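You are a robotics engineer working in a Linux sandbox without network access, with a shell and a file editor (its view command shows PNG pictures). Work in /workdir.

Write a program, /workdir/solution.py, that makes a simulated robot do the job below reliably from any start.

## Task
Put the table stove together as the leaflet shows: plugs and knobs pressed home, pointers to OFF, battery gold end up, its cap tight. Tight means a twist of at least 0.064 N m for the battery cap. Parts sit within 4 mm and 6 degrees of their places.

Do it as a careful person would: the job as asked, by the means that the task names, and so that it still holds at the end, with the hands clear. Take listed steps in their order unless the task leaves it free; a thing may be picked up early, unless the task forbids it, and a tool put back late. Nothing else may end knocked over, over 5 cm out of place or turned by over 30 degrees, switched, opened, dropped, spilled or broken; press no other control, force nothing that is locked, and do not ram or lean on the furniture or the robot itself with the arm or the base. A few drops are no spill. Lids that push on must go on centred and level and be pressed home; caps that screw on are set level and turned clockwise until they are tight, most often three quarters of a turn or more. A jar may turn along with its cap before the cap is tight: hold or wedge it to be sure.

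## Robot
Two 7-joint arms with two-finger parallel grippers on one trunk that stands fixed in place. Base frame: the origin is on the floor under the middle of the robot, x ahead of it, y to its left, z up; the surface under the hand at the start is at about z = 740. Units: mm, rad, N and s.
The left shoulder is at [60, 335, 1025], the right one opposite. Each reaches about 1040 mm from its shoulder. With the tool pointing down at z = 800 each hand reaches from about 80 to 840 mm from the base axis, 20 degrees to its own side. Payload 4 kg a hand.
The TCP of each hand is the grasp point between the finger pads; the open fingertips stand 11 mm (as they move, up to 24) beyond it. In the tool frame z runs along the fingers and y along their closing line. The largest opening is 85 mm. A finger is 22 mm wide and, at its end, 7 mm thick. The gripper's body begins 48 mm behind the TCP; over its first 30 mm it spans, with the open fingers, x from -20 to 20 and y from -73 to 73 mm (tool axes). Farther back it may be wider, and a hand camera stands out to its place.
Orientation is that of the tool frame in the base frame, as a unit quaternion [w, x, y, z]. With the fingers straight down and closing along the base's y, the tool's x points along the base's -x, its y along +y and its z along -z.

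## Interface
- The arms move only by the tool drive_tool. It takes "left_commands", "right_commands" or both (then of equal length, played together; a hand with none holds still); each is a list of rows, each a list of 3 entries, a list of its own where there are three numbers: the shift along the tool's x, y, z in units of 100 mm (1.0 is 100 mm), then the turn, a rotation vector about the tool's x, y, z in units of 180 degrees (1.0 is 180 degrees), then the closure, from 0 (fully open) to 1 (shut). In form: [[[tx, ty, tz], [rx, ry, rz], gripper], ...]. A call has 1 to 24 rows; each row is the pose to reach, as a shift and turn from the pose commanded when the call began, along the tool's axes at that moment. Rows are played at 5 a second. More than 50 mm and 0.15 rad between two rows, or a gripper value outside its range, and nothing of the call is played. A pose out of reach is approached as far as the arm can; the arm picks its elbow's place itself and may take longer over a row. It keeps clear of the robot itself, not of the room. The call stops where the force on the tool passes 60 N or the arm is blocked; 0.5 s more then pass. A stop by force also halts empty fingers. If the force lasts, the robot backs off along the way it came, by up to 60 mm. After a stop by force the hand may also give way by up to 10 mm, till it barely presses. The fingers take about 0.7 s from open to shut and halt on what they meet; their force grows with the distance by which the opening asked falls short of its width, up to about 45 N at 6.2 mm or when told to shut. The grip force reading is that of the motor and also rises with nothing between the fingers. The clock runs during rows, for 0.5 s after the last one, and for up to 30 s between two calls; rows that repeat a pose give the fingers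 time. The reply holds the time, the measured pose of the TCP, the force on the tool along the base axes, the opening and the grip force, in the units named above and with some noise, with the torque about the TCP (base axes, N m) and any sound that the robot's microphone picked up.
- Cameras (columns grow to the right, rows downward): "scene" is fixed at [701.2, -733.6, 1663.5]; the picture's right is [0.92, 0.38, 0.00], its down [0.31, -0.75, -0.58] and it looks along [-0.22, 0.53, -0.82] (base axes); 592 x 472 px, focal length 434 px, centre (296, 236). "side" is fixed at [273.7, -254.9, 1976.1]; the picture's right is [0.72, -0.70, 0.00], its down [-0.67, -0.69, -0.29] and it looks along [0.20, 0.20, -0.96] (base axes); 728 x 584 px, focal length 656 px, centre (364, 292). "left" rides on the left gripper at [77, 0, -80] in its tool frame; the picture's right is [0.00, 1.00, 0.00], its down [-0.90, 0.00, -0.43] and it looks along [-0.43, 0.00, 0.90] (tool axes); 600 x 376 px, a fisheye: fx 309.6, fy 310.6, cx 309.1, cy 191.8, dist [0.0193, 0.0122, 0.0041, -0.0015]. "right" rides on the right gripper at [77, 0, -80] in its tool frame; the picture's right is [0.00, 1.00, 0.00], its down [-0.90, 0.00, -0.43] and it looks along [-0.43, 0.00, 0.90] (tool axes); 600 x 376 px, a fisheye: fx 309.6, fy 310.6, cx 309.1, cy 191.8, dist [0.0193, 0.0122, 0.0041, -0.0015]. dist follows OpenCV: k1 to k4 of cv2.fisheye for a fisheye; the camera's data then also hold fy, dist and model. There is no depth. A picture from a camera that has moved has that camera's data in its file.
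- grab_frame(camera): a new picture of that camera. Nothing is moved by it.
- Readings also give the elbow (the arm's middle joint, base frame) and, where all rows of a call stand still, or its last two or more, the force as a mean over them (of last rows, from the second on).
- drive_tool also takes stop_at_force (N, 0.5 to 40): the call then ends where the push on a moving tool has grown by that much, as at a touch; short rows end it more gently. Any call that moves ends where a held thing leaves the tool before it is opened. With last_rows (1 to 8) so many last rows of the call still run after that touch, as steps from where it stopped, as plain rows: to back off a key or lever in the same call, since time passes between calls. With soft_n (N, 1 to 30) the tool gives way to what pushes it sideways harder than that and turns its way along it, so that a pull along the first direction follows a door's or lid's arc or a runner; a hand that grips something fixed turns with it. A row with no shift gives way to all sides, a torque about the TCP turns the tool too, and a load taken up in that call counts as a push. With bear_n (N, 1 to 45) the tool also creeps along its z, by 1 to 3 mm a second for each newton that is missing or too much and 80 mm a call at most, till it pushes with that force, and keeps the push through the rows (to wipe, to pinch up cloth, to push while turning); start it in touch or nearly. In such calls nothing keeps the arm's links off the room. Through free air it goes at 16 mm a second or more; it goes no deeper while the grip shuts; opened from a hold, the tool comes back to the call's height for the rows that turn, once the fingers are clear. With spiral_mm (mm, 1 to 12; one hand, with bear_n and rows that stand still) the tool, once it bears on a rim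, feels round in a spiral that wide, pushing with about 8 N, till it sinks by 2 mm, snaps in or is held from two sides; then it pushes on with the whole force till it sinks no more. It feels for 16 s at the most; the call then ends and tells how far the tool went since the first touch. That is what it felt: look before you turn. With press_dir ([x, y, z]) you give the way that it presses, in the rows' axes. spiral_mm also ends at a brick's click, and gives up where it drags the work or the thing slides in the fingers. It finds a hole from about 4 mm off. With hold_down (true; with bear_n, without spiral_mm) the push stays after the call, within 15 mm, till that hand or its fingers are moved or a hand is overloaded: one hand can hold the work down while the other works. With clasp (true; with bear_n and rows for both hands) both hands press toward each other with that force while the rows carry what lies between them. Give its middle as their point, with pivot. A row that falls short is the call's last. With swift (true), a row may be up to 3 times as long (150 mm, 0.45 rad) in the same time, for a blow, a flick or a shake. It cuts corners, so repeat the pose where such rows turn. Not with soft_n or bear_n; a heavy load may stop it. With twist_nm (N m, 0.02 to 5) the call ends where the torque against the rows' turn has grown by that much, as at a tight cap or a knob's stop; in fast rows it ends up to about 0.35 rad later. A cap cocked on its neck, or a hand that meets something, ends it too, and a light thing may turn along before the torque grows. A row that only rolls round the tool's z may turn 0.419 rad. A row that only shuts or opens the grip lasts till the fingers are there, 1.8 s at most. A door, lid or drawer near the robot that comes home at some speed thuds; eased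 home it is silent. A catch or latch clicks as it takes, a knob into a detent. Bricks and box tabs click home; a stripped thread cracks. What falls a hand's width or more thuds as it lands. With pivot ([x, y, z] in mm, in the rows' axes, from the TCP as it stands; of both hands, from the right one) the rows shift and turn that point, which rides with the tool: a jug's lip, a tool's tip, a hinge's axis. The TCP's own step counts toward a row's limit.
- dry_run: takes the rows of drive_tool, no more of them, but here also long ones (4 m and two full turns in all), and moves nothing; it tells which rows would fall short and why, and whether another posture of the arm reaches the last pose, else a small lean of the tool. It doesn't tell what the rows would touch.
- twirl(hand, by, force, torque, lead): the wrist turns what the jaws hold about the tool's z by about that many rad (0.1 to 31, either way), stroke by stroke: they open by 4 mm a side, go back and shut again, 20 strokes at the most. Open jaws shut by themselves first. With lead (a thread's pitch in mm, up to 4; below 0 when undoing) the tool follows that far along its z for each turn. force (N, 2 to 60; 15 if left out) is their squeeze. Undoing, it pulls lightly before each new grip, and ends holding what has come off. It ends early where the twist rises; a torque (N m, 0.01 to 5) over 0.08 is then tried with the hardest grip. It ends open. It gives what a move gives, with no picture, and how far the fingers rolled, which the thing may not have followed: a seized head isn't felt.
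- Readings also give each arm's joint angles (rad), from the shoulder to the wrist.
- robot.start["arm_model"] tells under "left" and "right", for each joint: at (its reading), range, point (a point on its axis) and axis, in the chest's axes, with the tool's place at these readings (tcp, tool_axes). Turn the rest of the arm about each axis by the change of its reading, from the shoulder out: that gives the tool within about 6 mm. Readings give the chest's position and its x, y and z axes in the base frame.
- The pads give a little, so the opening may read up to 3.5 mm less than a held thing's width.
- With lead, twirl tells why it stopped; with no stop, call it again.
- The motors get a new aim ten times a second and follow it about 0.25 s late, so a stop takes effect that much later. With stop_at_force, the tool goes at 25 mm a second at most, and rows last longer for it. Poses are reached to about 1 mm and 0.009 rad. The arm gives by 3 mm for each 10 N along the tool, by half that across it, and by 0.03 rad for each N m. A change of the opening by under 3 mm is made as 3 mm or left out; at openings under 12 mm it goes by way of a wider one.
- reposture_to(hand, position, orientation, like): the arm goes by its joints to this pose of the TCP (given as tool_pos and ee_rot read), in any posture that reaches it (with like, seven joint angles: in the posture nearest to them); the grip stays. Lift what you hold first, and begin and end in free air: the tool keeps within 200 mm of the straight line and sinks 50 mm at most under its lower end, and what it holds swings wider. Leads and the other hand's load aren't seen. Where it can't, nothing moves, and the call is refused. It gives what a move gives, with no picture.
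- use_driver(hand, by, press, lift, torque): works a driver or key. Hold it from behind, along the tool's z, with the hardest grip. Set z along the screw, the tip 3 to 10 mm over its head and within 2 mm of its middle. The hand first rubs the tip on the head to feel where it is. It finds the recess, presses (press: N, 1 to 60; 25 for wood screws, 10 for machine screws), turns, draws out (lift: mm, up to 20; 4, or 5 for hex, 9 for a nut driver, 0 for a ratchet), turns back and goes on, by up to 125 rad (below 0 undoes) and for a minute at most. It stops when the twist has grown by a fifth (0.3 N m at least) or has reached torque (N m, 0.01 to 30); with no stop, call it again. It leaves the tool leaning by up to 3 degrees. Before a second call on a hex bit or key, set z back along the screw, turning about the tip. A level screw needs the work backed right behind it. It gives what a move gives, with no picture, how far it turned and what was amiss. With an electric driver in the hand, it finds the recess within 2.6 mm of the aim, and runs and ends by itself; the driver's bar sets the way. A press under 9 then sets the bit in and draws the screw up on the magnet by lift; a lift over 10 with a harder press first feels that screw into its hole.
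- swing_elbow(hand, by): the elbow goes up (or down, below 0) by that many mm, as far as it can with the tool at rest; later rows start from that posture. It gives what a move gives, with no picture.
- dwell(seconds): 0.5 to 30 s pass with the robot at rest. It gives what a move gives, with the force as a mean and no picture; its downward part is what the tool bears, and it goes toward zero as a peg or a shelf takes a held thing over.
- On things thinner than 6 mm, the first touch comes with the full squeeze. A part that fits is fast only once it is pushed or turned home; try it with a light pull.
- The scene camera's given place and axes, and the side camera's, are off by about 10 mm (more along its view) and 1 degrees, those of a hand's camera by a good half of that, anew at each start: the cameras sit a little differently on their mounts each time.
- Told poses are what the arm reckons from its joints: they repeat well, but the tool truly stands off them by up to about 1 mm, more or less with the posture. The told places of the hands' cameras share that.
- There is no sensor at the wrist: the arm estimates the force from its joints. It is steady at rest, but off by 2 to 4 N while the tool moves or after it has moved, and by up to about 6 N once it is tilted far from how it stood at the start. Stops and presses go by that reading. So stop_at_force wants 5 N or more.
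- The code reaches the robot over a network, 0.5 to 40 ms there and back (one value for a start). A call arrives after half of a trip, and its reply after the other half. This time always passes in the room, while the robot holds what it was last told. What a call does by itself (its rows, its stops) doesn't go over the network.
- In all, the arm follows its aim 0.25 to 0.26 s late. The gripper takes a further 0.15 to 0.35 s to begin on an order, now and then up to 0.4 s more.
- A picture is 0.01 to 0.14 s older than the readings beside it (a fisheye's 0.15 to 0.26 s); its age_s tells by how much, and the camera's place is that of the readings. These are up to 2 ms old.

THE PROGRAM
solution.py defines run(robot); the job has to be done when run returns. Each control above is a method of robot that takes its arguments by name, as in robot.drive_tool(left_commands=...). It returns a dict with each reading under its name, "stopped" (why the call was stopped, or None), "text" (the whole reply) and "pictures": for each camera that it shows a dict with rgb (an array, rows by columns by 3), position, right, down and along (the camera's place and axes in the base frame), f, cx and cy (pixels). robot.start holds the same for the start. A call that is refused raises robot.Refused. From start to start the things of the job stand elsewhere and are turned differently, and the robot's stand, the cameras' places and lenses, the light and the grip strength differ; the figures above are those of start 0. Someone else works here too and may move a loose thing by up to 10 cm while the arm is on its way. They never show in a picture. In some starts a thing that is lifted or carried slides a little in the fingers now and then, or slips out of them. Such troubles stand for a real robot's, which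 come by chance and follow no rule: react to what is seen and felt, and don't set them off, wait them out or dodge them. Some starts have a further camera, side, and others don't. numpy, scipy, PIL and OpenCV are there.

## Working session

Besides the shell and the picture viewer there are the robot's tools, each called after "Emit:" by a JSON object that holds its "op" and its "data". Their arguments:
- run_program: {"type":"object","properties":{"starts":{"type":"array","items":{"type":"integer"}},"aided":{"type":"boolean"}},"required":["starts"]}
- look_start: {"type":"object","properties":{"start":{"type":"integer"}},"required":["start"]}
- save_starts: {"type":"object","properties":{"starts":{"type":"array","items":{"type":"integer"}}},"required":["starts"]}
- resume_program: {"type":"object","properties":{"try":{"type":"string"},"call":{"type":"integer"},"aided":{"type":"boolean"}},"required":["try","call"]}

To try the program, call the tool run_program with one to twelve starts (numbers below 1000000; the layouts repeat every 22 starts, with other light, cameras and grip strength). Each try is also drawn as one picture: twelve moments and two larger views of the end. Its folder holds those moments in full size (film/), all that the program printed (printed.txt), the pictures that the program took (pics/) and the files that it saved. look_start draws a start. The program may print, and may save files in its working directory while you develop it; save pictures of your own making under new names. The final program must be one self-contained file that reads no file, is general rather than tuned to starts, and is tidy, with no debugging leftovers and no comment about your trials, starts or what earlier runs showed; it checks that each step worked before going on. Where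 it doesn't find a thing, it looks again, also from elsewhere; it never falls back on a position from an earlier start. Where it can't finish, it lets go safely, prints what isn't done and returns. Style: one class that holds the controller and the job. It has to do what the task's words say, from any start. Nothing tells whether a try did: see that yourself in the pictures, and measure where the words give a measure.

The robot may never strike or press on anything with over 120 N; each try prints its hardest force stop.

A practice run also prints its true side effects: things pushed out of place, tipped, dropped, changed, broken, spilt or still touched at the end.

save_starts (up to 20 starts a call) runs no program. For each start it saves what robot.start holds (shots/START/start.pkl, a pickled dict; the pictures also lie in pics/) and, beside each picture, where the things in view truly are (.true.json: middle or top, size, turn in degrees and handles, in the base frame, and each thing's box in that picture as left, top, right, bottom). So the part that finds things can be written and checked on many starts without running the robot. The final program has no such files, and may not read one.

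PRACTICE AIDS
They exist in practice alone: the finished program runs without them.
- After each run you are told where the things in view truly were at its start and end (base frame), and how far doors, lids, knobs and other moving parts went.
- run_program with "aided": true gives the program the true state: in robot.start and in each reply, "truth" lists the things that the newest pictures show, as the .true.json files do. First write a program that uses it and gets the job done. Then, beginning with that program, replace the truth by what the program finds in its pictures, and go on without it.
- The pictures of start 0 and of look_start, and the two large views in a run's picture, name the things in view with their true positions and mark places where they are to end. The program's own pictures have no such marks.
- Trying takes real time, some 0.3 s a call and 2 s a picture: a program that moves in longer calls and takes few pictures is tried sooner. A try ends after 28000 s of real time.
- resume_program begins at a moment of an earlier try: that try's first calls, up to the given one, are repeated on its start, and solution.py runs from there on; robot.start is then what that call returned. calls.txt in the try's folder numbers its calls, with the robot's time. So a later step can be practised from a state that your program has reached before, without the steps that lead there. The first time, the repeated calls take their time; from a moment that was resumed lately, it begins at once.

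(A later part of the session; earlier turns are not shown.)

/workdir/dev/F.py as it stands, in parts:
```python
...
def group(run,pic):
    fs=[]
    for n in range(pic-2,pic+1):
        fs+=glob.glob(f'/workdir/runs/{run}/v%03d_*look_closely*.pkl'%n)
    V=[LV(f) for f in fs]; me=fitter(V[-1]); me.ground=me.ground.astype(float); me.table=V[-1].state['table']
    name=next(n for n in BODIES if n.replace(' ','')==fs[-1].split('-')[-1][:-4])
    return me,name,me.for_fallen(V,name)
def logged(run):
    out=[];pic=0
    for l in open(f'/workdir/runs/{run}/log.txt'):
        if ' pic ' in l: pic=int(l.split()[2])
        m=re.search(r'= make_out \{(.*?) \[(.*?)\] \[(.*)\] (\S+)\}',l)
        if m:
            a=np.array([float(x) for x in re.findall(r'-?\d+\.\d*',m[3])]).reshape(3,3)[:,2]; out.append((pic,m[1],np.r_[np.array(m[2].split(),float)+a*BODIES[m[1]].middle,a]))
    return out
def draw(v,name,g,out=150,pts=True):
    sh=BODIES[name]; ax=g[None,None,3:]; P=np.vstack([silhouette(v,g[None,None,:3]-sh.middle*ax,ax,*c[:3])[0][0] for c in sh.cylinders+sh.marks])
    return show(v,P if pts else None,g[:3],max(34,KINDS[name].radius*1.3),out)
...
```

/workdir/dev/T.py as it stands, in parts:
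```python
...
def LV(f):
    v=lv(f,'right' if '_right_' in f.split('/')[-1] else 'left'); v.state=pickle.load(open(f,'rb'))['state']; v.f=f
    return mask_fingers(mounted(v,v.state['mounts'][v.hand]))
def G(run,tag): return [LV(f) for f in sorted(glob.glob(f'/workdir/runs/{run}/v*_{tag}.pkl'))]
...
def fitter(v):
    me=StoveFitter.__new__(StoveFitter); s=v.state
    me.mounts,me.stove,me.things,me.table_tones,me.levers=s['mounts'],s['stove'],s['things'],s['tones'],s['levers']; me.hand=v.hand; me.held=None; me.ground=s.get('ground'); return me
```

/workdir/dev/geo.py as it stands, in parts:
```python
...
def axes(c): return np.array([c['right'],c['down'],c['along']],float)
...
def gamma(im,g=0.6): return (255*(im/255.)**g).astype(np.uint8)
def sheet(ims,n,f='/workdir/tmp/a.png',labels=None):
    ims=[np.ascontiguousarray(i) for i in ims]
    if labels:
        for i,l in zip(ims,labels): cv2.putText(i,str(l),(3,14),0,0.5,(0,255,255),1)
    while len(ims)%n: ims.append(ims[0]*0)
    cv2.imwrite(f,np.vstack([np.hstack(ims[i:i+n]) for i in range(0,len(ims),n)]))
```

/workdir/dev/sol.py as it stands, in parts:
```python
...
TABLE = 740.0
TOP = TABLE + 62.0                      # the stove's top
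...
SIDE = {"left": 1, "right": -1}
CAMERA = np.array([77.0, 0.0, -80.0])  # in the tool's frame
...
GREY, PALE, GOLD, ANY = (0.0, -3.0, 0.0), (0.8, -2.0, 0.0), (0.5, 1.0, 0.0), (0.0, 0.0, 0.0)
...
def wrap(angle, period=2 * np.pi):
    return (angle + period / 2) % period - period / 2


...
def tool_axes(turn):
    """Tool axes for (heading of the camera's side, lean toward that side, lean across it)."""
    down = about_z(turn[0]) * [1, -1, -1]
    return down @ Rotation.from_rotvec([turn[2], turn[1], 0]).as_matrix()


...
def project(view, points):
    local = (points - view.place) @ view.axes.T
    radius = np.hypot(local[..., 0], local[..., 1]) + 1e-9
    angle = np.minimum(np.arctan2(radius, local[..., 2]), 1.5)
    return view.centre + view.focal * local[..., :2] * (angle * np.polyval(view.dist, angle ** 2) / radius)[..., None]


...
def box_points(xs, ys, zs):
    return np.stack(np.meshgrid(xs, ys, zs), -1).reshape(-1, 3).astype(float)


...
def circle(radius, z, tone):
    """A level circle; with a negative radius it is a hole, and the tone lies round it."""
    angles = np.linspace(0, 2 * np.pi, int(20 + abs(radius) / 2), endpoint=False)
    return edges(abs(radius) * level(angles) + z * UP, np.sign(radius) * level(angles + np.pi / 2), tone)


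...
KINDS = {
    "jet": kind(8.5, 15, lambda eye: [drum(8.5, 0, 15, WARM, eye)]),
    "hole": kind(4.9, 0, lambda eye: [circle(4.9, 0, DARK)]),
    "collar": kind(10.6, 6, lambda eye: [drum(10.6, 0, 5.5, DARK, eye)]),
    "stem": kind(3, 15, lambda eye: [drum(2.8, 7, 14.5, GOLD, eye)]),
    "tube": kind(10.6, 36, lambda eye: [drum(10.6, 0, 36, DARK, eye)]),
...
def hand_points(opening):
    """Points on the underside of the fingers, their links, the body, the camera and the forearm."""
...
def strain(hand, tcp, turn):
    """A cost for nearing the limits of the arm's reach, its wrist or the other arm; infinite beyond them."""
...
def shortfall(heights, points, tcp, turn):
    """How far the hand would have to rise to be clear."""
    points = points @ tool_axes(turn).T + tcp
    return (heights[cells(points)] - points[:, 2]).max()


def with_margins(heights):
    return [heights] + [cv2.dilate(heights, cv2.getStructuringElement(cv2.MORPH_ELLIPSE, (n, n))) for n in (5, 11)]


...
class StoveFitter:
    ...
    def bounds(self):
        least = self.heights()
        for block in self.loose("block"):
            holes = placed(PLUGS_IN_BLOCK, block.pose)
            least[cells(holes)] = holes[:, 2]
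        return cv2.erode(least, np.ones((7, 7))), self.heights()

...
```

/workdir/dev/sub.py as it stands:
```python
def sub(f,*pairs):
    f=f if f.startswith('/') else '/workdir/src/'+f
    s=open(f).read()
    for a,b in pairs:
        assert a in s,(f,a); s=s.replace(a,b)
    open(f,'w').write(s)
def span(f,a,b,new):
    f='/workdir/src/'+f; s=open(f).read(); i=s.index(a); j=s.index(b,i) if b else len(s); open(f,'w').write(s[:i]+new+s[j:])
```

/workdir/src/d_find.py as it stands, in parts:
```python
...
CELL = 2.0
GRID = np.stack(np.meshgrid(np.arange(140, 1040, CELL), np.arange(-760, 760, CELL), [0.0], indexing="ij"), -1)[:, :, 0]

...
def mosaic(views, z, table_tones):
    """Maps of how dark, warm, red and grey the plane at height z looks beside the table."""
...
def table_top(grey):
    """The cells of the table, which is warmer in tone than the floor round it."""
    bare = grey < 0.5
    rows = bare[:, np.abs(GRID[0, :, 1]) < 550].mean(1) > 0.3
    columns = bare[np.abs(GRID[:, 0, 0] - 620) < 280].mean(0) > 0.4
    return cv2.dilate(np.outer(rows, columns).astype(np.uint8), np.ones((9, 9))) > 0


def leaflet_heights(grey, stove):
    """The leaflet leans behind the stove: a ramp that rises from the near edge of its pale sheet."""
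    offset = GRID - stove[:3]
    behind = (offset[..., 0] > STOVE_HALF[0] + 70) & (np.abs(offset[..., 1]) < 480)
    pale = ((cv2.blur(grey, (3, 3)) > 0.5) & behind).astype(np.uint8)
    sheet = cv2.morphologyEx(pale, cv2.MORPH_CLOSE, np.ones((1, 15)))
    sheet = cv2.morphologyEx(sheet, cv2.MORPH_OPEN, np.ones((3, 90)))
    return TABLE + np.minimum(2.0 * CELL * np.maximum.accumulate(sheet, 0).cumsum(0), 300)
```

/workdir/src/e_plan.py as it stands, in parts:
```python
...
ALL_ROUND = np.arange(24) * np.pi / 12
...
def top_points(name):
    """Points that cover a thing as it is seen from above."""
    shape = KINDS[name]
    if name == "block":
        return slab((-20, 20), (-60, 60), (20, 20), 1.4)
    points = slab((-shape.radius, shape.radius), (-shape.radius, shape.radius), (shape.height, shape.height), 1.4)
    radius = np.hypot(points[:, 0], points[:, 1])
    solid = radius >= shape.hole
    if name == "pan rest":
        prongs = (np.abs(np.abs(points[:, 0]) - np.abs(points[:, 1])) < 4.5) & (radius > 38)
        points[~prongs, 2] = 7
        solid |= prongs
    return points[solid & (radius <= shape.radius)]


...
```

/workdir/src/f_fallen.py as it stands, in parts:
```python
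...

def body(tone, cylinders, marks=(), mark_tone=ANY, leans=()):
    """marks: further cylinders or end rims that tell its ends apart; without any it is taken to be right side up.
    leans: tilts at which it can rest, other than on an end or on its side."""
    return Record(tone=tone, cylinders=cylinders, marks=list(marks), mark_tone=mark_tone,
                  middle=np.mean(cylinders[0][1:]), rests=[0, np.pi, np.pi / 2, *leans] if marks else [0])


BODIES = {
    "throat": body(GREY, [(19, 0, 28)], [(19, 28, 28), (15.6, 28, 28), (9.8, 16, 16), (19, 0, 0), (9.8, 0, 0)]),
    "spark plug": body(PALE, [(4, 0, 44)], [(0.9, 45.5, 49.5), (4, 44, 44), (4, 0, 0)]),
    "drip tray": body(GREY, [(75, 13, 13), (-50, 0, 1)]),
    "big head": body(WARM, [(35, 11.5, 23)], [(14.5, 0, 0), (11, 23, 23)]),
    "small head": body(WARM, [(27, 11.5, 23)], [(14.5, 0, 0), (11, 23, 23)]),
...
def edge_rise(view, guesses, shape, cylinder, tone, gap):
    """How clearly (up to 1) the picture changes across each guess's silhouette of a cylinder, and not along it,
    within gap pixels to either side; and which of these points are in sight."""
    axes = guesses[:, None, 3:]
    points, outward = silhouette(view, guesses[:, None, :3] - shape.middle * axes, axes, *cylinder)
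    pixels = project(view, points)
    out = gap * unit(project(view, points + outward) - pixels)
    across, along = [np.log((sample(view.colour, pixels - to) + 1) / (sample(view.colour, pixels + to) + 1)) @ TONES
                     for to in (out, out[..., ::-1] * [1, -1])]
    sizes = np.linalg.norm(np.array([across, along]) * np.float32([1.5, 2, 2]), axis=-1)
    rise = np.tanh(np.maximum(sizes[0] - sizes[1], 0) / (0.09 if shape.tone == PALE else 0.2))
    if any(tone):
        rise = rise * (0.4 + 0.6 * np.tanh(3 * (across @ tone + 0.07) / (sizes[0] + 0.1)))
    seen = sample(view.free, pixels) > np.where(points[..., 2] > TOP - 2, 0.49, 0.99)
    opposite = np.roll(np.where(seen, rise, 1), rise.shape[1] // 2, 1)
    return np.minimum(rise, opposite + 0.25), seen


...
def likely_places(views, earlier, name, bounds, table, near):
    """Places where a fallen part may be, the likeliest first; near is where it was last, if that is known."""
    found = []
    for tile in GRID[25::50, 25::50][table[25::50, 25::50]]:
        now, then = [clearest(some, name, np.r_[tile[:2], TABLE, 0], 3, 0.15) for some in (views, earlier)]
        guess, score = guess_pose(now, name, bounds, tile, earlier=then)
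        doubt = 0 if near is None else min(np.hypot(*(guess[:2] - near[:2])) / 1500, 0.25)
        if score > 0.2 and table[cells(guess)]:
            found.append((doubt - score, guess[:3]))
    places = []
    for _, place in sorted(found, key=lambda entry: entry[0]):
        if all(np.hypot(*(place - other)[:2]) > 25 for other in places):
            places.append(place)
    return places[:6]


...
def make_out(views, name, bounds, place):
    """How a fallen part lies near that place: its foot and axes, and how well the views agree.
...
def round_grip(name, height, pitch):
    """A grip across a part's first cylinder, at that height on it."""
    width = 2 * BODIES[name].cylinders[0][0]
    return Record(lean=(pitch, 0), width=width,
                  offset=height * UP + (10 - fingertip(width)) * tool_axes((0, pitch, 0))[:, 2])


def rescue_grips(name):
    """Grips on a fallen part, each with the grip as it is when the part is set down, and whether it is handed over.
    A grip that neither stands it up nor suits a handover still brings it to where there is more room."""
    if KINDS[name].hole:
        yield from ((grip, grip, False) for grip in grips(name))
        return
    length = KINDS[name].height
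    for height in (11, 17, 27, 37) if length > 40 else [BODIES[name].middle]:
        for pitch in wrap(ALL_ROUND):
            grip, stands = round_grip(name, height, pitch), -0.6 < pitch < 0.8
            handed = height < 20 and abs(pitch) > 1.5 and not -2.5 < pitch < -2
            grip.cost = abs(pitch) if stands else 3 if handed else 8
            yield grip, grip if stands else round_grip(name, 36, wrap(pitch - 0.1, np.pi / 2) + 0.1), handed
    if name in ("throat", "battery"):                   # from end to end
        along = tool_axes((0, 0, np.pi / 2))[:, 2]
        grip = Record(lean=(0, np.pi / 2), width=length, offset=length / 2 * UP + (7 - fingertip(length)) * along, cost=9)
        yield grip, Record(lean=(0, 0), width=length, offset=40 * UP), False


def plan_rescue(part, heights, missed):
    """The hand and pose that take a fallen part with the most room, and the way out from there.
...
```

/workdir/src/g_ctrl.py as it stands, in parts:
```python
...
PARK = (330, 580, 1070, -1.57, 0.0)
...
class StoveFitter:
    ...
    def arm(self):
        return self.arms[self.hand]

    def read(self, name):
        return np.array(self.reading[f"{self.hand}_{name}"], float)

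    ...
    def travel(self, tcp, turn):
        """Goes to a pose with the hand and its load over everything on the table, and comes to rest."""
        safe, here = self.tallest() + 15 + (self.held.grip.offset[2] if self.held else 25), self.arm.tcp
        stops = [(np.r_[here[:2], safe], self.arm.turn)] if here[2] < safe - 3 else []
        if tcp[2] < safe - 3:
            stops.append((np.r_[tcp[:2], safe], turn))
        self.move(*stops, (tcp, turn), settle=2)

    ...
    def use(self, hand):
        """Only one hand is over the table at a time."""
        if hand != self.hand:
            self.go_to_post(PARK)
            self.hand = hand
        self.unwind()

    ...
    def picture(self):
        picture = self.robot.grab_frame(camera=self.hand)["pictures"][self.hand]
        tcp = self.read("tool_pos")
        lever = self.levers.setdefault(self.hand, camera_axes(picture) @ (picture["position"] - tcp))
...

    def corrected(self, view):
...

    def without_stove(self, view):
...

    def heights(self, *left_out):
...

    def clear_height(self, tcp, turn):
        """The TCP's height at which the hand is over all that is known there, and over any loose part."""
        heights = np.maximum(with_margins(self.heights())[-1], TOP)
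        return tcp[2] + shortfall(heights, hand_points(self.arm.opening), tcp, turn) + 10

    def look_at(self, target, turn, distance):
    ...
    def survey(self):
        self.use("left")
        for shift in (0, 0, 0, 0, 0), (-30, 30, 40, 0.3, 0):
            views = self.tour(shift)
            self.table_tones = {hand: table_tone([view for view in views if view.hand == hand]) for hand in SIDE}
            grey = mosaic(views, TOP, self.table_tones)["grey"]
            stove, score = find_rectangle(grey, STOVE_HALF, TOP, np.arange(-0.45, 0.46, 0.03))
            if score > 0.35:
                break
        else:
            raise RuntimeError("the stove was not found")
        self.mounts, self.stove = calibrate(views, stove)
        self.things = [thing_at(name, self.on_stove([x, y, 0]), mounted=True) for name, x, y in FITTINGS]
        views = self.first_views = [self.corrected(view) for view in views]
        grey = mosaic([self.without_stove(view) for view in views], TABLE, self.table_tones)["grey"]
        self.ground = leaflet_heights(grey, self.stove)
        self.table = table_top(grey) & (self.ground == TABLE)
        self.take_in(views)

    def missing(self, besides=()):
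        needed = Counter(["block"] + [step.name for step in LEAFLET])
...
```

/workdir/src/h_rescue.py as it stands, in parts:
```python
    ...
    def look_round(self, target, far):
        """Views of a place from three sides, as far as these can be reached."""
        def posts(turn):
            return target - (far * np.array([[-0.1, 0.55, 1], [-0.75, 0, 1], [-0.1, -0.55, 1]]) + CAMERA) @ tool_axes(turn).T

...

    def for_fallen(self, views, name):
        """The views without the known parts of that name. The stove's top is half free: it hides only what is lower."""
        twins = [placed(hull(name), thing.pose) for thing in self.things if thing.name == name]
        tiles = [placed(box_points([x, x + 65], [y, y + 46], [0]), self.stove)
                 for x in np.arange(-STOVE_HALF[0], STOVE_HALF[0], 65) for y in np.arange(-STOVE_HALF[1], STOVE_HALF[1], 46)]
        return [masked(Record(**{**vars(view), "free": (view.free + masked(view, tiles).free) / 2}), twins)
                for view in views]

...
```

```bash
cd /workdir/dev; python - <<'E'
from F import *
for r in ('026_start20','026_start3'):
    L=[l for l in open(f'/workdir/runs/{r}/log.txt') if '= make_out' in l]
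    for x,l in zip(logged(r),L):
        if x[1]=='drip tray': print(r,x[0],x[2],l.split()[-1])
E
python F.py 026 20:68 20:86 3:129 3:168 3:171 15:125 15:134 15:167 0:120 2>&1 | tail -1
```

```text
026_start20 45 [341.83 479.44 753.     0.     0.     1.  ] 0.88}
026_start20 68 [514.62 -85.92 818.63  -0.01  -0.07   1.  ] 0.37}
026_start20 71 [514.87 -86.31 818.92   0.    -0.08   1.  ] 0.34}
026_start20 86 [514.53 -86.79 815.     0.     0.     1.  ] 0.40}
026_start20 89 [514.19 -87.46 815.     0.     0.     1.  ] 0.34}
026_start20 104 [514.04 -85.71 818.56  -0.01  -0.07   1.  ] 0.35}
026_start20 107 [419.93 701.48 753.     0.     0.     1.  ] 0.06}
026_start20 110 [1003.61  406.41  807.54    0.82   -0.08    0.56] 0.05}
026_start20 112 [ 990.85 -603.    753.      0.      0.      1.  ] 0.08}
026_start20 115 [857.04 734.05 753.     0.     0.     1.  ] 0.06}
026_start20 118 [ 623.95 -377.4   760.      0.      0.      1.  ] 0.14}
026_start3 129 [517.91 326.9  813.06   0.    -0.05   1.  ] 0.49}
026_start3 148 [517.8  326.81 813.61  -0.01  -0.04   1.  ] 0.54}
026_start3 168 [518.98 328.78 812.81   0.02  -0.04   1.  ] 0.32}
026_start3 171 [634.75 137.57 819.35   0.08  -0.11   0.99] 0.35}
026_start3 186 [634.88 137.67 820.8    0.08  -0.07   0.99] 0.38}
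026_start3 189 [518.   328.31 813.58  -0.03  -0.04   1.  ] 0.33}
026_start3 204 [634.85 137.51 820.6    0.09  -0.08   0.99] 0.37}
026_start3 207 [518.34 329.14 813.25  -0.02  -0.02   1.  ] 0.31}
026_start3 210 [519.16 329.58 821.38   0.01   0.14   0.99] 0.33}
026_start3 214 [ 610.84 -309.89  753.      0.      0.      1.  ] 0.22}
026_start3 216 [1050.01 -416.42  799.62    0.8     0.      0.6 ] 0.17}
IndexError: list index out of range
```

```bash
cd /workdir/dev; cat > q.py <<'E'
from F import *
ims=[];lab=[]
for s,p in (20,68),(3,129),(3,171):
    run=f'026_start{s}'; me,name,V=group(run,p); g=next(x[2] for x in logged(run) if x[0]==p)
    for i in range(3): ims.append(draw(V[i],name,g,out=330,pts=i==0)); lab.append(f'{s}:{p}')
sheet(ims,3,labels=lab)
E
python q.py; sed -n '/pic 129/,/pic 153/p' ../runs/026_start3/log.txt | grep -v " \. [lr] \|pic " | cut -c1-220 | head -40
```

```text
 925.6   = make_out {drip tray [517.91 327.55 800.06] [[ 0.1   0.99  0.  ] [-0.99  0.1  -0.05] [-0.05  0.    1.  ]] 0.49}
 925.6 < recover drip tray False
 925.6 > approach drip tray
 935.8   fit approach-driptray [ 399.77 -376.23  740.      0.  ] d [-0.1   0.17  0.    0.  ] score 0.83
 943.4   fit approach-driptray [ 399.47 -375.81  740.      0.  ] d [-0.3   0.43  0.    0.  ] score 0.56
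 943.4 < approach drip tray ({drip tray [ 399.77 -376.23  740.      0.  ] False  0.85} {right (0 0.35) [  0.   -79.24  28.08] 5.76 0.00 0.34 4.40})
 943.4 > take drip tray
 948.0 > seat drip tray
 948.0 > aim drip tray
 953.3   fit aim-driptray [586.95 233.39 802.    -0.  ] d [ 1.12 -0.92  0.    0.  ] score 0.73
 953.3 > held_offset 
 953.3   fit held_offset- [581.63 233.33 857.    -0.  ] d [-3.04 -1.63  0.    0.  ] score 0.54
 953.3   fit held_offset- [581.6  233.43 857.    -0.  ] d [-0.03  0.1   0.    0.  ] score 0.54
 953.3 < held_offset  [-2.16 -0.31  0.    0.  ]
 953.3 < aim drip tray ([589.1  154.46 829.8 ] [0.   0.   0.35])
 961.5 > is_seen drip tray
 964.1   fit is_seen-driptray [587.24 232.58 802.    -0.  ] d [ 0.3  -0.81  0.    0.  ] score 0.41
 964.1 < is_seen drip tray True
 964.1 > mount drip tray
 964.1 > approach drip tray
 964.1 > search drip tray
1014.2   found 8 of 8 [('block', [357.5, 73.9, 740.0, 6.1], 0.98), ('chrome ring', [350.2, 197.4, 740.0, 0.0], 0.94), ('simmer cap', [830.4, 235.0, 740.0, 0.0], 0.94), ('small head', [838.2, -172.1, 740.0, 0.0], 0.91), (
1014.2 > rescue drip tray
1014.2   = likely_places ([518.12 327.84 814.71])
1014.2 > look_closely drip tray
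1052.2   = make_out {drip tray [517.93 327.33 800.61] [[-0.15  0.99 -0.01] [-0.99 -0.15 -0.04] [-0.04  0.    1.  ]] 0.54}
1052.2 < look_closely drip tray {drip tray [517.93 327.33 800.61] [[-0.15  0.99 -0.01]
 [-0.99 -0.15 -0.04]
 [-0.04  0.    1.  ]] 0.54}
1056.3   fit approach-driptray [517.22 326.15 800.61  -1.72] d [-0.71 -1.18  0.    0.  ] score 0.56
1063.9   fit approach-driptray [518.14 325.4  800.61  -1.72] d [ 0.92 -0.75  0.    0.  ] score 0.48
1063.9 < approach drip tray ({drip tray [517.22 326.15 800.61  -1.72] False  1.00} {left (0 -0.35) [ 0.   79.24 28.08] 0.52 6.02 0.01 4.40})
1063.9 > take drip tray
1068.3 > seat drip tray
1068.3 > aim drip tray
1071.7   fit aim-driptray [586.53  -3.86 802.    -0.  ] d [0.73 2.75 0.   0.  ] score 0.60
1071.7 > held_offset 
1071.7   fit held_offset- [590.19  -2.38 855.85  -0.  ] d [4.81 5.23 0.   0.  ] score 0.39
1071.7   fit held_offset- [589.94  -2.54 855.85  -0.  ] d [-0.25 -0.15  0.    0.  ] score 0.39
1071.7 < held_offset  [3.38 4.17 0.   0.  ]
```

View /workdir/tmp/a.png

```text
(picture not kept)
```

```bash
cd /workdir/dev; nproc; cat > t21.py <<'E'
# close-fit benchmark for one kind: python t21.py "name" "variant code" ...
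from F import *
from multiprocessing import Pool
def one(c):
    run,p,g=c; me,name,V=group(run,p)
    if len(V)<2: return ''
    r=sol.make_out(V,name,me.bounds(),g[:3]); return '%s:%d(%d,%d,%d)t%d s%.2f'%(run.replace('_start','/'),p,*r.foot,np.degrees(np.arccos(r.axes[2,2])),r.score)
C=[]
for r in sorted(glob.glob('/workdir/runs/02[3-9]_start*')):
    r=r.split('/')[-1]; seen=[]
    for p,n,g in logged(r):
        if n==sys.argv[1] and all(np.linalg.norm(g[:2]-o)>12 for o in seen): seen.append(g[:2]); C.append((r,p,g))
for a in sys.argv[2:]:
    exec(a,vars(sol)); print(a,'\n  ',' '.join(Pool(2).map(one,C)))
E
python - <<'E'
from sub import *
sub('f_fallen.py',("def body(tone, cylinders, marks=(), mark_tone=ANY, leans=()):","def body(tone, cylinders, marks=(), mark_tone=ANY, leans=(), clear=0.2):"),
("""other than on an end or on its side.\"\"\"""","""other than on an end or on its side.
    clear: the step in tone that counts as a clear edge of it.\"\"\""""),
("mark_tone=mark_tone,\n","mark_tone=mark_tone, clear=clear,\n"),("(0.09 if shape.tone == PALE else 0.2)","shape.clear"),
("(4, 44, 44), (4, 0, 0)]),","(4, 44, 44), (4, 0, 0)], clear=0.09),"))
E
time OMP_NUM_THREADS=1 python t21.py "drip tray" "0" "BODIES['drip tray']=body(ANY,[(75,13,13),(71,13,13),(-71,1,13),(-50,0,1)],clear=.09)"  "BODIES['drip tray']=body(ANY,[(75,13,13),(71,13,13),(-50,0,1)],clear=.09)"
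```

```text
2
0 
   023/1:98(374,557,740)t0 s0.85 023/4:113(359,514,740)t0 s0.87 023/5:52(429,352,740)t0 s0.83 024/11:46(431,362,740)t0 s0.86 024/14:107(366,423,740)t0 s0.85 024/8:46(376,545,740)t0 s0.83 026/18:68(335,507,740)t0 s0.84 026/18:91(502,-57,818)t13 s0.61 026/18:93(996,633,740)t0 s0.04 026/18:96(362,718,740)t0 s0.82 026/19:62(467,482,740)t0 s0.87 026/20:45(341,479,740)t0 s0.88 026/20:68(514,-84,805)t3 s0.37 026/20:107(420,701,740)t0 s0.06 026/20:110(1020,402,855)t0 s0.08 026/20:112(990,-603,740)t0 s0.06 026/20:115(858,733,740)t0 s0.06 026/20:118(658,-395,740)t0 s0.23 026/21:65(413,357,740)t0 s0.84 026/21:86(339,-335,740)t0 s0.77 026/3:129(517,326,802)t0 s0.49 026/3:171(633,138,807)t6 s0.36 026/3:214(615,-302,740)t0 s0.23 026/3:216(1055,-419,790)t53 s0.10
BODIES['drip tray']=body(ANY,[(75,13,13),(71,13,13),(-71,1,13),(-50,0,1)],clear=.09) 
   023/1:98(374,557,740)t0 s0.82 023/4:113(359,514,740)t0 s0.85 023/5:52(429,352,740)t0 s0.88 024/11:46(431,362,740)t0 s0.84 024/14:107(366,424,740)t0 s0.89 024/8:46(376,545,740)t0 s0.83 026/18:68(335,507,740)t0 s0.85 026/18:91(503,-58,818)t14 s0.74 026/18:93(999,587,799)t58 s0.15 026/18:96(362,718,740)t0 s0.90 026/19:62(467,482,740)t0 s0.90 026/20:45(342,479,740)t0 s0.88 026/20:68(514,-84,802)t0 s0.65 026/20:107(394,709,799)t58 s0.12 026/20:110(999,409,793)t51 s0.25 026/20:112(977,-595,793)t50 s0.15 026/20:115(861,702,794)t48 s0.16 026/20:118(645,-394,740)t0 s0.44 026/21:65(413,358,740)t0 s0.85 026/21:86(339,-335,740)t0 s0.85 026/3:129(518,327,802)t0 s0.77 026/3:171(634,140,812)t10 s0.62 026/3:214(610,-302,742)t3 s0.50 026/3:216(1036,-406,794)t53 s0.28
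BODIES['drip tray']=body(ANY,[(75,13,13),(71,13,13),(-50,0,1)],clear=.09) 
   023/1:98(374,557,740)t0 s0.94 023/4:113(359,514,740)t0 s0.96 023/5:52(429,352,740)t0 s0.96 024/11:46(431,362,740)t0 s0.94 024/14:107(366,424,740)t0 s0.98 024/8:46(376,545,740)t0 s0.96 026/18:68(335,507,740)t0 s0.95 026/18:91(503,-58,818)t14 s0.81 026/18:93(1003,578,796)t60 s0.17 026/18:96(361,718,740)t0 s0.96 026/19:62(467,482,740)t0 s0.97 026/20:45(341,479,740)t0 s0.96 026/20:68(515,-84,805)t4 s0.66 026/20:107(404,706,799)t62 s0.25 026/20:110(1001,428,791)t52 s0.24 026/20:112(981,-593,789)t50 s0.20 026/20:115(861,705,791)t51 s0.15 026/20:118(645,-394,740)t0 s0.44 026/21:65(413,357,740)t0 s0.94 026/21:86(339,-335,740)t0 s0.96 026/3:129(517,327,802)t0 s0.81 026/3:171(634,139,806)t7 s0.72 026/3:214(610,-302,740)t0 s0.51 026/3:216(1039,-406,790)t53 s0.38
real	1m33.576s
user	2m58.101s
sys	0m5.443s
```

```bash
cd /workdir/dev; python - <<'E'
from sub import *
sub('f_fallen.py',('body(GREY, [(75, 13, 13), (-50, 0, 1)]),','body(ANY, [(75, 13, 13), (71, 13, 13), (-50, 0, 1)], clear=0.1),'))
E
python sumres.py -a ../runs/026_start0 ../runs/026_start15 | grep -i "simmer\|small cap" | cut -c1-500
cat > q.py <<'E'
from F import *
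ims=[];lab=[]
p0=[x[0] for x in logged('026_start0') if x[1]=='simmer cap'][0]
for s,p in (15,125),(15,134),(0,p0):
    run=f'026_start{s}'; me,name,V=group(run,p); g=next(x[2] for x in logged(run) if x[0]==p)
    for i in range(3): ims.append(draw(V[i],name,g,out=280,pts=i==0)); lab.append(f'{s}:{p}')
sheet(ims,3,labels=lab)
E
python q.py
```

```text
   SIMMER CAP @553 T83 | p86(560,152,818)t90 s.55. | p92(560,152,816)t90 s.56... L c24.4 p-1.83 H | p104(559,152,816)t90 s.53 R c24.6 p1.57 H | p107(562,151,818)t90 s.51 R c23.0 p1.83 H | p110(562,152,818)t90 s.53 R c24.2 p0.79 | p113(560,152,816)t90 s.61 T125... | p137(559,152,816)t90 s.74 R c25.7 p2.36 H | p140(560,151,816)t90 s.63 L c28.0 p-1.83 H | p143(558,152,816)t90 s.51 L c25.0 p-1.57 H | p146(560,151,816)t90 s.53 L c28.8 p-1.83 H | p149(559,152,816)t90 s.54 T161.... | p176(560,151,816)t
   SMALL CAP @867 T122... | p134(391,16,767)t74 s.52.. R c0.9 p0.79 | p143(391,15,764)t73 s.52 L c5.1 p-1.57 H | p146(391,24,765)t73 s.52 R c1.3 p0.79 | p149(393,23,768)t73 s.54 R c3.5 p0.79 | p152(392,23,765)t73 s.53 T164...... T193. | p199(572,-173,838)t145 s.52 | p202(390,14,765)t74 s.53... R c5.3 p1.57 H | p214(391,23,764)t73 s.52 R c5.9 p0.79. !!@1554.9'no small cap was found')
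```

View /workdir/tmp/a.png

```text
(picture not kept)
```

```bash
cd /workdir/dev; cat > q.py <<'E'
from sub import *
sub('e_plan.py',("""    solid = radius >= shape.hole
""","""    solid = radius >= shape.hole
    if name == "drip tray":
        points[radius < 70, 2] = 1
"""))
sub('d_find.py',("GRID = np.stack(np.meshgrid(np.arange(140, 1040, CELL), np.arange(-760, 760, CELL), [0.0], indexing=\"ij\"), -1)[:, :, 0]",
"GRID = np.stack(np.mgrid[140:1040:CELL, -850:850:CELL, 0:1], -1)[:, :, 0]"),
("""def leaflet_heights(""",'''def wall_heights(table):
    """A wall may stand close by either side of the table."""
    beside = cv2.dilate(table.any(0).astype(np.uint8)[None], np.ones((1, 35))) == 0
    return TABLE + 700.0 * beside


def leaflet_heights('''))
sub('g_ctrl.py',("""        self.ground = leaflet_heights(grey, self.stove)
        self.table = table_top(grey) & (self.ground == TABLE)
""","""        table = table_top(grey)
        self.ground = np.maximum(leaflet_heights(grey, self.stove), wall_heights(table))
        self.table = table & (self.ground == TABLE)
"""))
sub('f_fallen.py',("""    for tile in GRID[25::50, 25::50][table[25::50, 25::50]]:
""","""    for tile in GRID[25::50, 25::50][cv2.dilate(table.astype(np.uint8), np.ones((35, 35)))[25::50, 25::50] > 0]:
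"""),
("""    length = KINDS[name].height
    for height in (11, 17, 27, 37) if length > 40 else [BODIES[name].middle]:
        for pitch in wrap(ALL_ROUND):
            grip, stands = round_grip(name, height, pitch), -0.6 < pitch < 0.8
            handed = height < 20 and abs(pitch) > 1.5 and not -2.5 < pitch < -2
            grip.cost = abs(pitch) if stands else 3 if handed else 8
            yield grip, grip if stands else round_grip(name, 36, wrap(pitch - 0.1, np.pi / 2) + 0.1), handed
""","""    length, middle = KINDS[name].height, BODIES[name].middle
    holds = [(height, 0) for height in (11, 17, 27, 37)] if length > 40 else [(middle, 0), (middle - 8, 4)]
    for (height, cost), pitch in product(holds, wrap(ALL_ROUND)):
        grip, stands = round_grip(name, height, pitch), -0.6 < pitch < 0.8
        handed = height < 20 and abs(pitch) > 1.5 and not -2.5 < pitch < -2
        grip.cost = cost + (abs(pitch) if stands else 3 if handed else 8)
        yield grip, grip if stands else round_grip(name, 36, wrap(pitch - 0.1, np.pi / 2) + 0.1), handed
"""))
E
python q.py; cat > q.py <<'E'
from F import *
ims=[]
for run in '026_start1','025_start54','026_start3','026_start16':
    V=G(run,'survey-'); v=G(run,'approach-throat')[0]; me=fitter(v); V=[me.corrected(x) for x in V]
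    grey=mosaic([me.without_stove(x) for x in V],TABLE,me.table_tones)['grey']; t=table_top(grey); w=wall_heights(t)
    print(run,GRID[t][:,1].min(),GRID[t][:,1].max(),GRID[0,w[0]==TABLE,1][[0,-1]])
    for x in V[1],V[7]:
        ys=[GRID[t][:,1].min()+8,GRID[t][:,1].max()-8]; im=gamma(x.rgb[...,::-1].copy(),.8)
        for q in project(x,box_points(np.arange(300,1100,50),ys,[TABLE])): cv2.circle(im,tuple(q.astype(int)),1,(0,255,0),-1)
        ims.append(cv2.resize(im,(420,263)))
sheet(ims,4)
for s,p in (15,125),(0,86),(0,137):
    run=f'026_start{s}'; me,name,V=group(run,p); g=next(x[2] for x in logged(run) if x[0]==p)
    me.ground=np.full(GRID.shape[:2],TABLE); r=make_out(V,name,me.bounds(),g[:3]); pl=plan_rescue(r,me.heights(),[])
    print(s,p,r.foot,r.axes[:,2],r.score,pl.cost,pl.turn,pl.grip)
E
python q.py
```

```text
026_start1 -850.0 848.0 [-850.  848.]
025_start54 -850.0 848.0 [-850.  848.]
026_start3 -850.0 848.0 [-850.  848.]
026_start16 -850.0 848.0 [-850.  848.]
15 125 [ 571.09 -156.41  819.93] [-0.02 -0.75  0.66] 0.5859332986791653 -1.9205824880146936 [-1.6  -0.07 -0.  ] namespace(lean=(np.float64(0.7853981633974483), 0), width=52, offset=array([-7.56,  0.  , 17.21]), cost=np.float64(0.7853981633974483))
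0 86 [561.14 151.43 816.  ] [-0.79  0.61  0.  ] 0.5467849787438919 23.570935879365685 [-0.59 -0.24  0.53] namespace(lean=(np.float64(-1.8325957145940457), 0), width=28, offset=array([13.23,  0.  , 10.46]), cost=3)
0 137 [559.12 151.53 816.  ] [-0.75  0.66  0.  ] 0.7552453976961436 24.573673364041024 [-0.73  0.    0.26] namespace(lean=(np.float64(-1.5707963267948966), 0), width=28, offset=array([13.7,  0. , 14. ]), cost=3)
```

View /workdir/tmp/a.png

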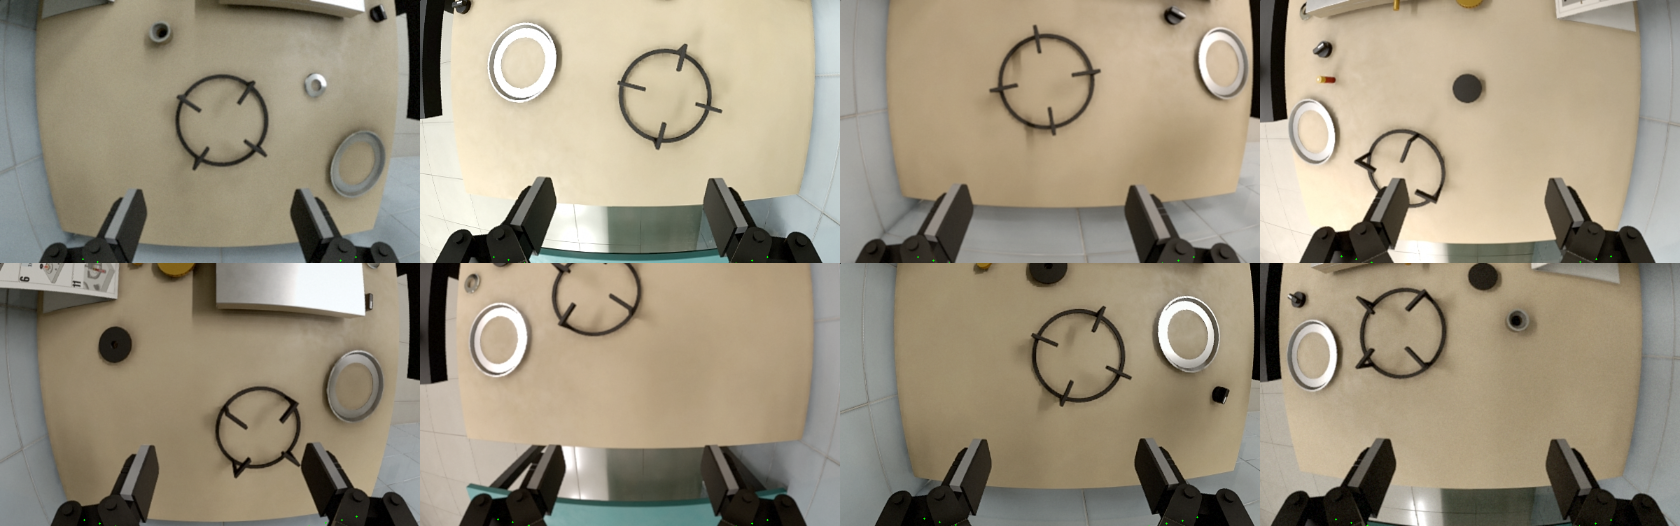

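```bash
cd /workdir/dev; cp q.py q2.py; cat > q.py <<'E'
from sub import *
sub('d_find.py',("""    columns = bare[np.abs(GRID[:, 0, 0] - 620) < 280].mean(0) > 0.4
""","""    gaps = np.cumsum(bare[np.abs(GRID[:, 0, 0] - 620) < 280].mean(0) < 0.4)
    columns = gaps == gaps[len(gaps) // 2]
"""))
E
python q.py; cat > q.py <<'E'
from F import *
for r in sorted(glob.glob('/workdir/runs/02[256]_start*')):
    run=r.split('/')[-1]
    V=G(run,'survey-'); v=LV(glob.glob(r+'/v013*')[0]); me=fitter(v); V=[me.corrected(x) for x in V]
    grey=mosaic([me.without_stove(x) for x in V],TABLE,me.table_tones)['grey']; t=table_top(grey); w=wall_heights(t)
    m=(grey<.5)[np.abs(GRID[:, 0, 0] - 620) < 280].mean(0); c=t.any(0); i=np.flatnonzero(c)
    print(run[9:],GRID[t][:,1].min(),GRID[t][:,1].max(),'in %.2f out %.2f %.2f'%(m[i[0]+10:i[-1]-10].min(),m[:i[0]+1].min(),m[i[-1]:].min()),end=' | ')
E
python q.py
```

```text
40 -608.0 804.0 in 0.80 out 0.00 0.26 | 41 -658.0 754.0 in 0.80 out 0.00 0.00 | 42 -660.0 752.0 in 0.82 out 0.00 0.02 | 43 -660.0 754.0 in 0.82 out 0.00 0.04 | 44 -660.0 752.0 in 0.77 out 0.04 0.00 | 45 -660.0 754.0 in 0.81 out 0.00 0.00 | 46 -608.0 806.0 in 0.81 out 0.00 0.34 | 47 -610.0 802.0 in 0.75 out 0.00 0.34 | 48 -658.0 754.0 in 0.80 out 0.00 0.00 | 49 -660.0 752.0 in 0.77 out 0.00 0.00 | 50 -660.0 754.0 in 0.73 out 0.00 0.00 | 51 -710.0 704.0 in 0.77 out 0.00 0.04 | 45 -660.0 752.0 in 0.81 out 0.00 0.00 | 46 -608.0 804.0 in 0.81 out 0.00 0.28 | 51 -710.0 704.0 in 0.77 out 0.00 0.04 | 52 -610.0 804.0 in 0.79 out 0.00 0.32 | 53 -658.0 756.0 in 0.80 out 0.00 0.00 | 54 -762.0 654.0 in 0.85 out 0.05 0.00 | 55 -762.0 654.0 in 0.80 out 0.00 0.00 | 56 -658.0 754.0 in 0.77 out 0.00 0.06 | 57 -660.0 752.0 in 0.77 out 0.00 0.00 | 58 -660.0 752.0 in 0.76 out 0.04 0.03 | 59 -710.0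 704.0 in 0.78 out 0.00 0.02 | 60 -710.0 704.0 in 0.74 out 0.01 0.01 | 0 -660.0 754.0 in 0.80 out 0.00 0.03 | 1 -658.0 754.0 in 0.78 out 0.00 0.05 | 15 -712.0 704.0 in 0.78 out 0.03 0.03 | 16 -708.0 704.0 in 0.73 out 0.04 0.00 | 17 -608.0 848.0 in 0.76 out 0.00 1.00 | 18 -610.0 804.0 in 0.80 out 0.00 0.03 | 19 -658.0 752.0 in 0.80 out 0.00 0.03 | 20 -660.0 752.0 in 0.81 out 0.00 0.03 | 21 -660.0 752.0 in 0.81 out 0.00 0.00 | 3 -608.0 802.0 in 0.75 out 0.00 0.09 | 
```

```bash
cd /workdir/dev; cat > q.py <<'E'
from sub import *
sub('d_find.py',(""".mean(0) < 0.4)
    columns = gaps == gaps[len(gaps) // 2]
""",""".mean(0) < 0.5)
    columns = (gaps == gaps[len(gaps) // 2]) & (np.abs(GRID[0, :, 1]) < 800)
"""))
sub('g_ctrl.py',("""        \"\"\"The TCP's height at which the hand is over all that is known there, and over any loose part.\"\"\"
        heights = np.maximum(with_margins(self.heights())[-1], TOP)
        return tcp[2] + shortfall(heights, hand_points(self.arm.opening), tcp, turn) + 10
""","""        \"\"\"The TCP's height at which the hand is over all that is known on the table, and over any loose part.\"\"\"
        heights = np.maximum(with_margins(self.heights())[-1], TOP)
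        return min(tcp[2] + shortfall(heights, hand_points(self.arm.opening), tcp, turn) + 10, PARK[2])
"""))
span('h_rescue.py',"        def posts(turn):","    def for_fallen",'''        heights, points, options = np.maximum(with_margins(self.heights())[-1], TOP), hand_points(85), []
        targets = far * np.array([[-0.1, 0.55, 1], [-0.75, 0, 1], [-0.1, -0.55, 1]]) + CAMERA
        for turn in box_points(ALL_ROUND, [-0.2, 0, 0.2, 0.45, 0.7], [0]):
            posts = target - targets @ tool_axes(turn).T
            lifts = np.maximum([shortfall(heights, points, tcp, turn) + 10 for tcp in posts], 0)
            posts[:, 2] += lifts
            for hand in SIDE:
                costs = np.minimum([strain(hand, tcp, turn) for tcp in posts] + (lifts / 60) ** 2, 9)
                options.append((costs.sum() + 4 * abs(turn[1] - 0.2) + (hand != self.hand), hand, turn, posts[costs < 9]))
        _, hand, turn, posts = min(options, key=lambda option: option[0])
        self.use(hand)
        self.arm.opening, views = 85, []
        for tcp in posts:
            self.travel(tcp, turn)
            views.append(self.corrected(self.picture()))
        return views

''')
E
python q.py; sed -n 1,30p ../src/h_rescue.py; cat sub.py
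python - <<'E'
import re
s=open('T.py').read()
s=s.replace("v.f=f\n","v.f=f\n    for k in 'ground','table':\n        if v.state.get(k) is not None and v.state[k].shape[1]==760: v.state[k]=np.pad(v.state[k],((0,0),(45,45)),'edge')\n")
open('T.py','w').write(s)
E
```

```text
    # ------------------------------------------------------------ getting a fallen part back

    def look_round(self, target, far):
        """Views of a place from three sides, as far as these can be reached."""
        heights, points, options = np.maximum(with_margins(self.heights())[-1], TOP), hand_points(85), []
        targets = far * np.array([[-0.1, 0.55, 1], [-0.75, 0, 1], [-0.1, -0.55, 1]]) + CAMERA
        for turn in box_points(ALL_ROUND, [-0.2, 0, 0.2, 0.45, 0.7], [0]):
            posts = target - targets @ tool_axes(turn).T
            lifts = np.maximum([shortfall(heights, points, tcp, turn) + 10 for tcp in posts], 0)
            posts[:, 2] += lifts
            for hand in SIDE:
                costs = np.minimum([strain(hand, tcp, turn) for tcp in posts] + (lifts / 60) ** 2, 9)
                options.append((costs.sum() + 4 * abs(turn[1] - 0.2) + (hand != self.hand), hand, turn, posts[costs < 9]))
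        _, hand, turn, posts = min(options, key=lambda option: option[0])
        self.use(hand)
        self.arm.opening, views = 85, []
        for tcp in posts:
            self.travel(tcp, turn)
            views.append(self.corrected(self.picture()))
        return views

    def for_fallen(self, views, name):
        """The views without the known parts of that name. The stove's top is half free: it hides only what is lower."""
        twins = [placed(hull(name), thing.pose) for thing in self.things if thing.name == name]
        tiles = [placed(box_points([x, x + 65], [y, y + 46], [0]), self.stove)
                 for x in np.arange(-STOVE_HALF[0], STOVE_HALF[0], 65) for y in np.arange(-STOVE_HALF[1], STOVE_HALF[1], 46)]
        return [masked(Record(**{**vars(view), "free": (view.free + masked(view, tiles).free) / 2}), twins)
                for view in views]

def sub(f,*pairs):
    f=f if f.startswith('/') else '/workdir/src/'+f
    s=open(f).read()
    for a,b in pairs:
        assert a in s,(f,a); s=s.replace(a,b)
    open(f,'w').write(s)
def span(f,a,b,new):
    f='/workdir/src/'+f; s=open(f).read(); i=s.index(a); j=s.index(b,i) if b else len(s); open(f,'w').write(s[:i]+new+s[j:])
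```

```bash
cd /workdir/dev; cat > q.py <<'E'
from sub import *
sub('e_plan.py',("""    if name == "drip tray":
        points[radius < 70, 2] = 1
""","""    hollow, floor = {"drip tray": (70, 1), "throat": (15.6, 15)}.get(name, (0, 0))
    points[radius < hollow, 2] = floor
"""))
sub('h_rescue.py',("targets = far","sights = far"),("target - targets @","target - sights @"))
E
python q.py; export OMP_NUM_THREADS=1; time python t17.py 023 | tail -8 | cut -c1-400;  python t21.py "spark plug" 0 | tr ' ' '\n' | grep -A1 "^026" | grep -v "^--" | tr '\n' ' '
```

```text
79 good of 79 {'throat': np.float64(0.92), 'knob': np.float64(0.73), 'battery': np.float64(0.79), 'pan rest': np.float64(0.87), 'small head': np.float64(0.78), 'battery cap': np.float64(0.78), 'small cap': np.float64(0.84), 'spark plug': np.float64(0.6), 'big head': np.float64(0.79), 'drip tray': np.float64(0.93), 'simmer cap': np.float64(0.95), 'big cap': np.float64(0.81)}
Still running in the background as job /tmp/bash_jobs.1000/9fb13fc921b5 (pid 9229).
real	5m0.209s
user	9m1.620s
sys	0m18.234s
```

```bash
tail -1 /tmp/bash_jobs.1000/9fb13fc921b5/stdout | cut -c1-1500
```

```text
026/0:41(318,45,745)t0 s0.81 026/1:61(585,152,817)t0 s0.79 026/1:64(308,125,743)t90 s0.33 026/1:67(755,191,766)t89 s0.39 026/1:70(712,159,743)t90 s0.32 026/1:73(540,265,743)t89 s0.28 026/1:76(589,-100,861)t180 s0.41 026/1:91(357,106,743)t90 s0.32 026/1:94(587,150,818)t2 s0.75 026/1:97(785,-183,759)t105 s0.41 026/1:115(350,65,759)t90 s0.30 026/1:118(257,-29,743)t89 s0.31 026/1:124(357,147,743)t90 s0.30 026/1:127(511,764,743)t89 s0.33 026/1:129(156,-463,743)t89 s0.28 026/1:147(334,64,795)t140 s0.31 026/1:150(163,342,743)t89 s0.30 026/1:153(412,621,774)t130 s0.46 026/1:159(336,757,743)t90 s0.28 026/1:174(883,-653,743)t90 s0.28 026/1:177(310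,602,743)t90 s0.28 026/1:180(758,-356,796)t180 s0.39 026/1:183(467,755,743)t90 s0.41 026/1:189(300,56,743)t89 s0.26 026/15:58(322,-117,750)t90 s0.33 026/15:61(315,96,750)t90 s0.49 026/15:64(352,5,745)t0 s0.79 026/17:37(456,73,805)t90 s0.82 026/17:40(510,-524,740)t0 s0.72 026/18:41(340,182,743)t90 s1.01 026/18:44(478,-504,743)t90 s0.91 026/18:47(353,721,740)t0 s0.84 026/21:41(275,44,759)t24 s0.61 026/21:44(508,-524,740)t0 s0.79 026/3:57(479,53,851)t180 s0.35 026/3:60(735,50,743)t90 s0.38 026/3:63(559,0,820)t90 s0.30 026/3:66(892,-117,743)t89 s0.35 026/3:69(749,238,766)t90 s0.37 026/3:72(419,-93,743)t89 s0.28 026/3:94(646,638,770)t129 s0.36 026/3:100(247,-155,743)t90 s0.23 026/3:103(725,229,743)t90 s0.40 026/3:106(794,250,743)t90 s0.40 
```

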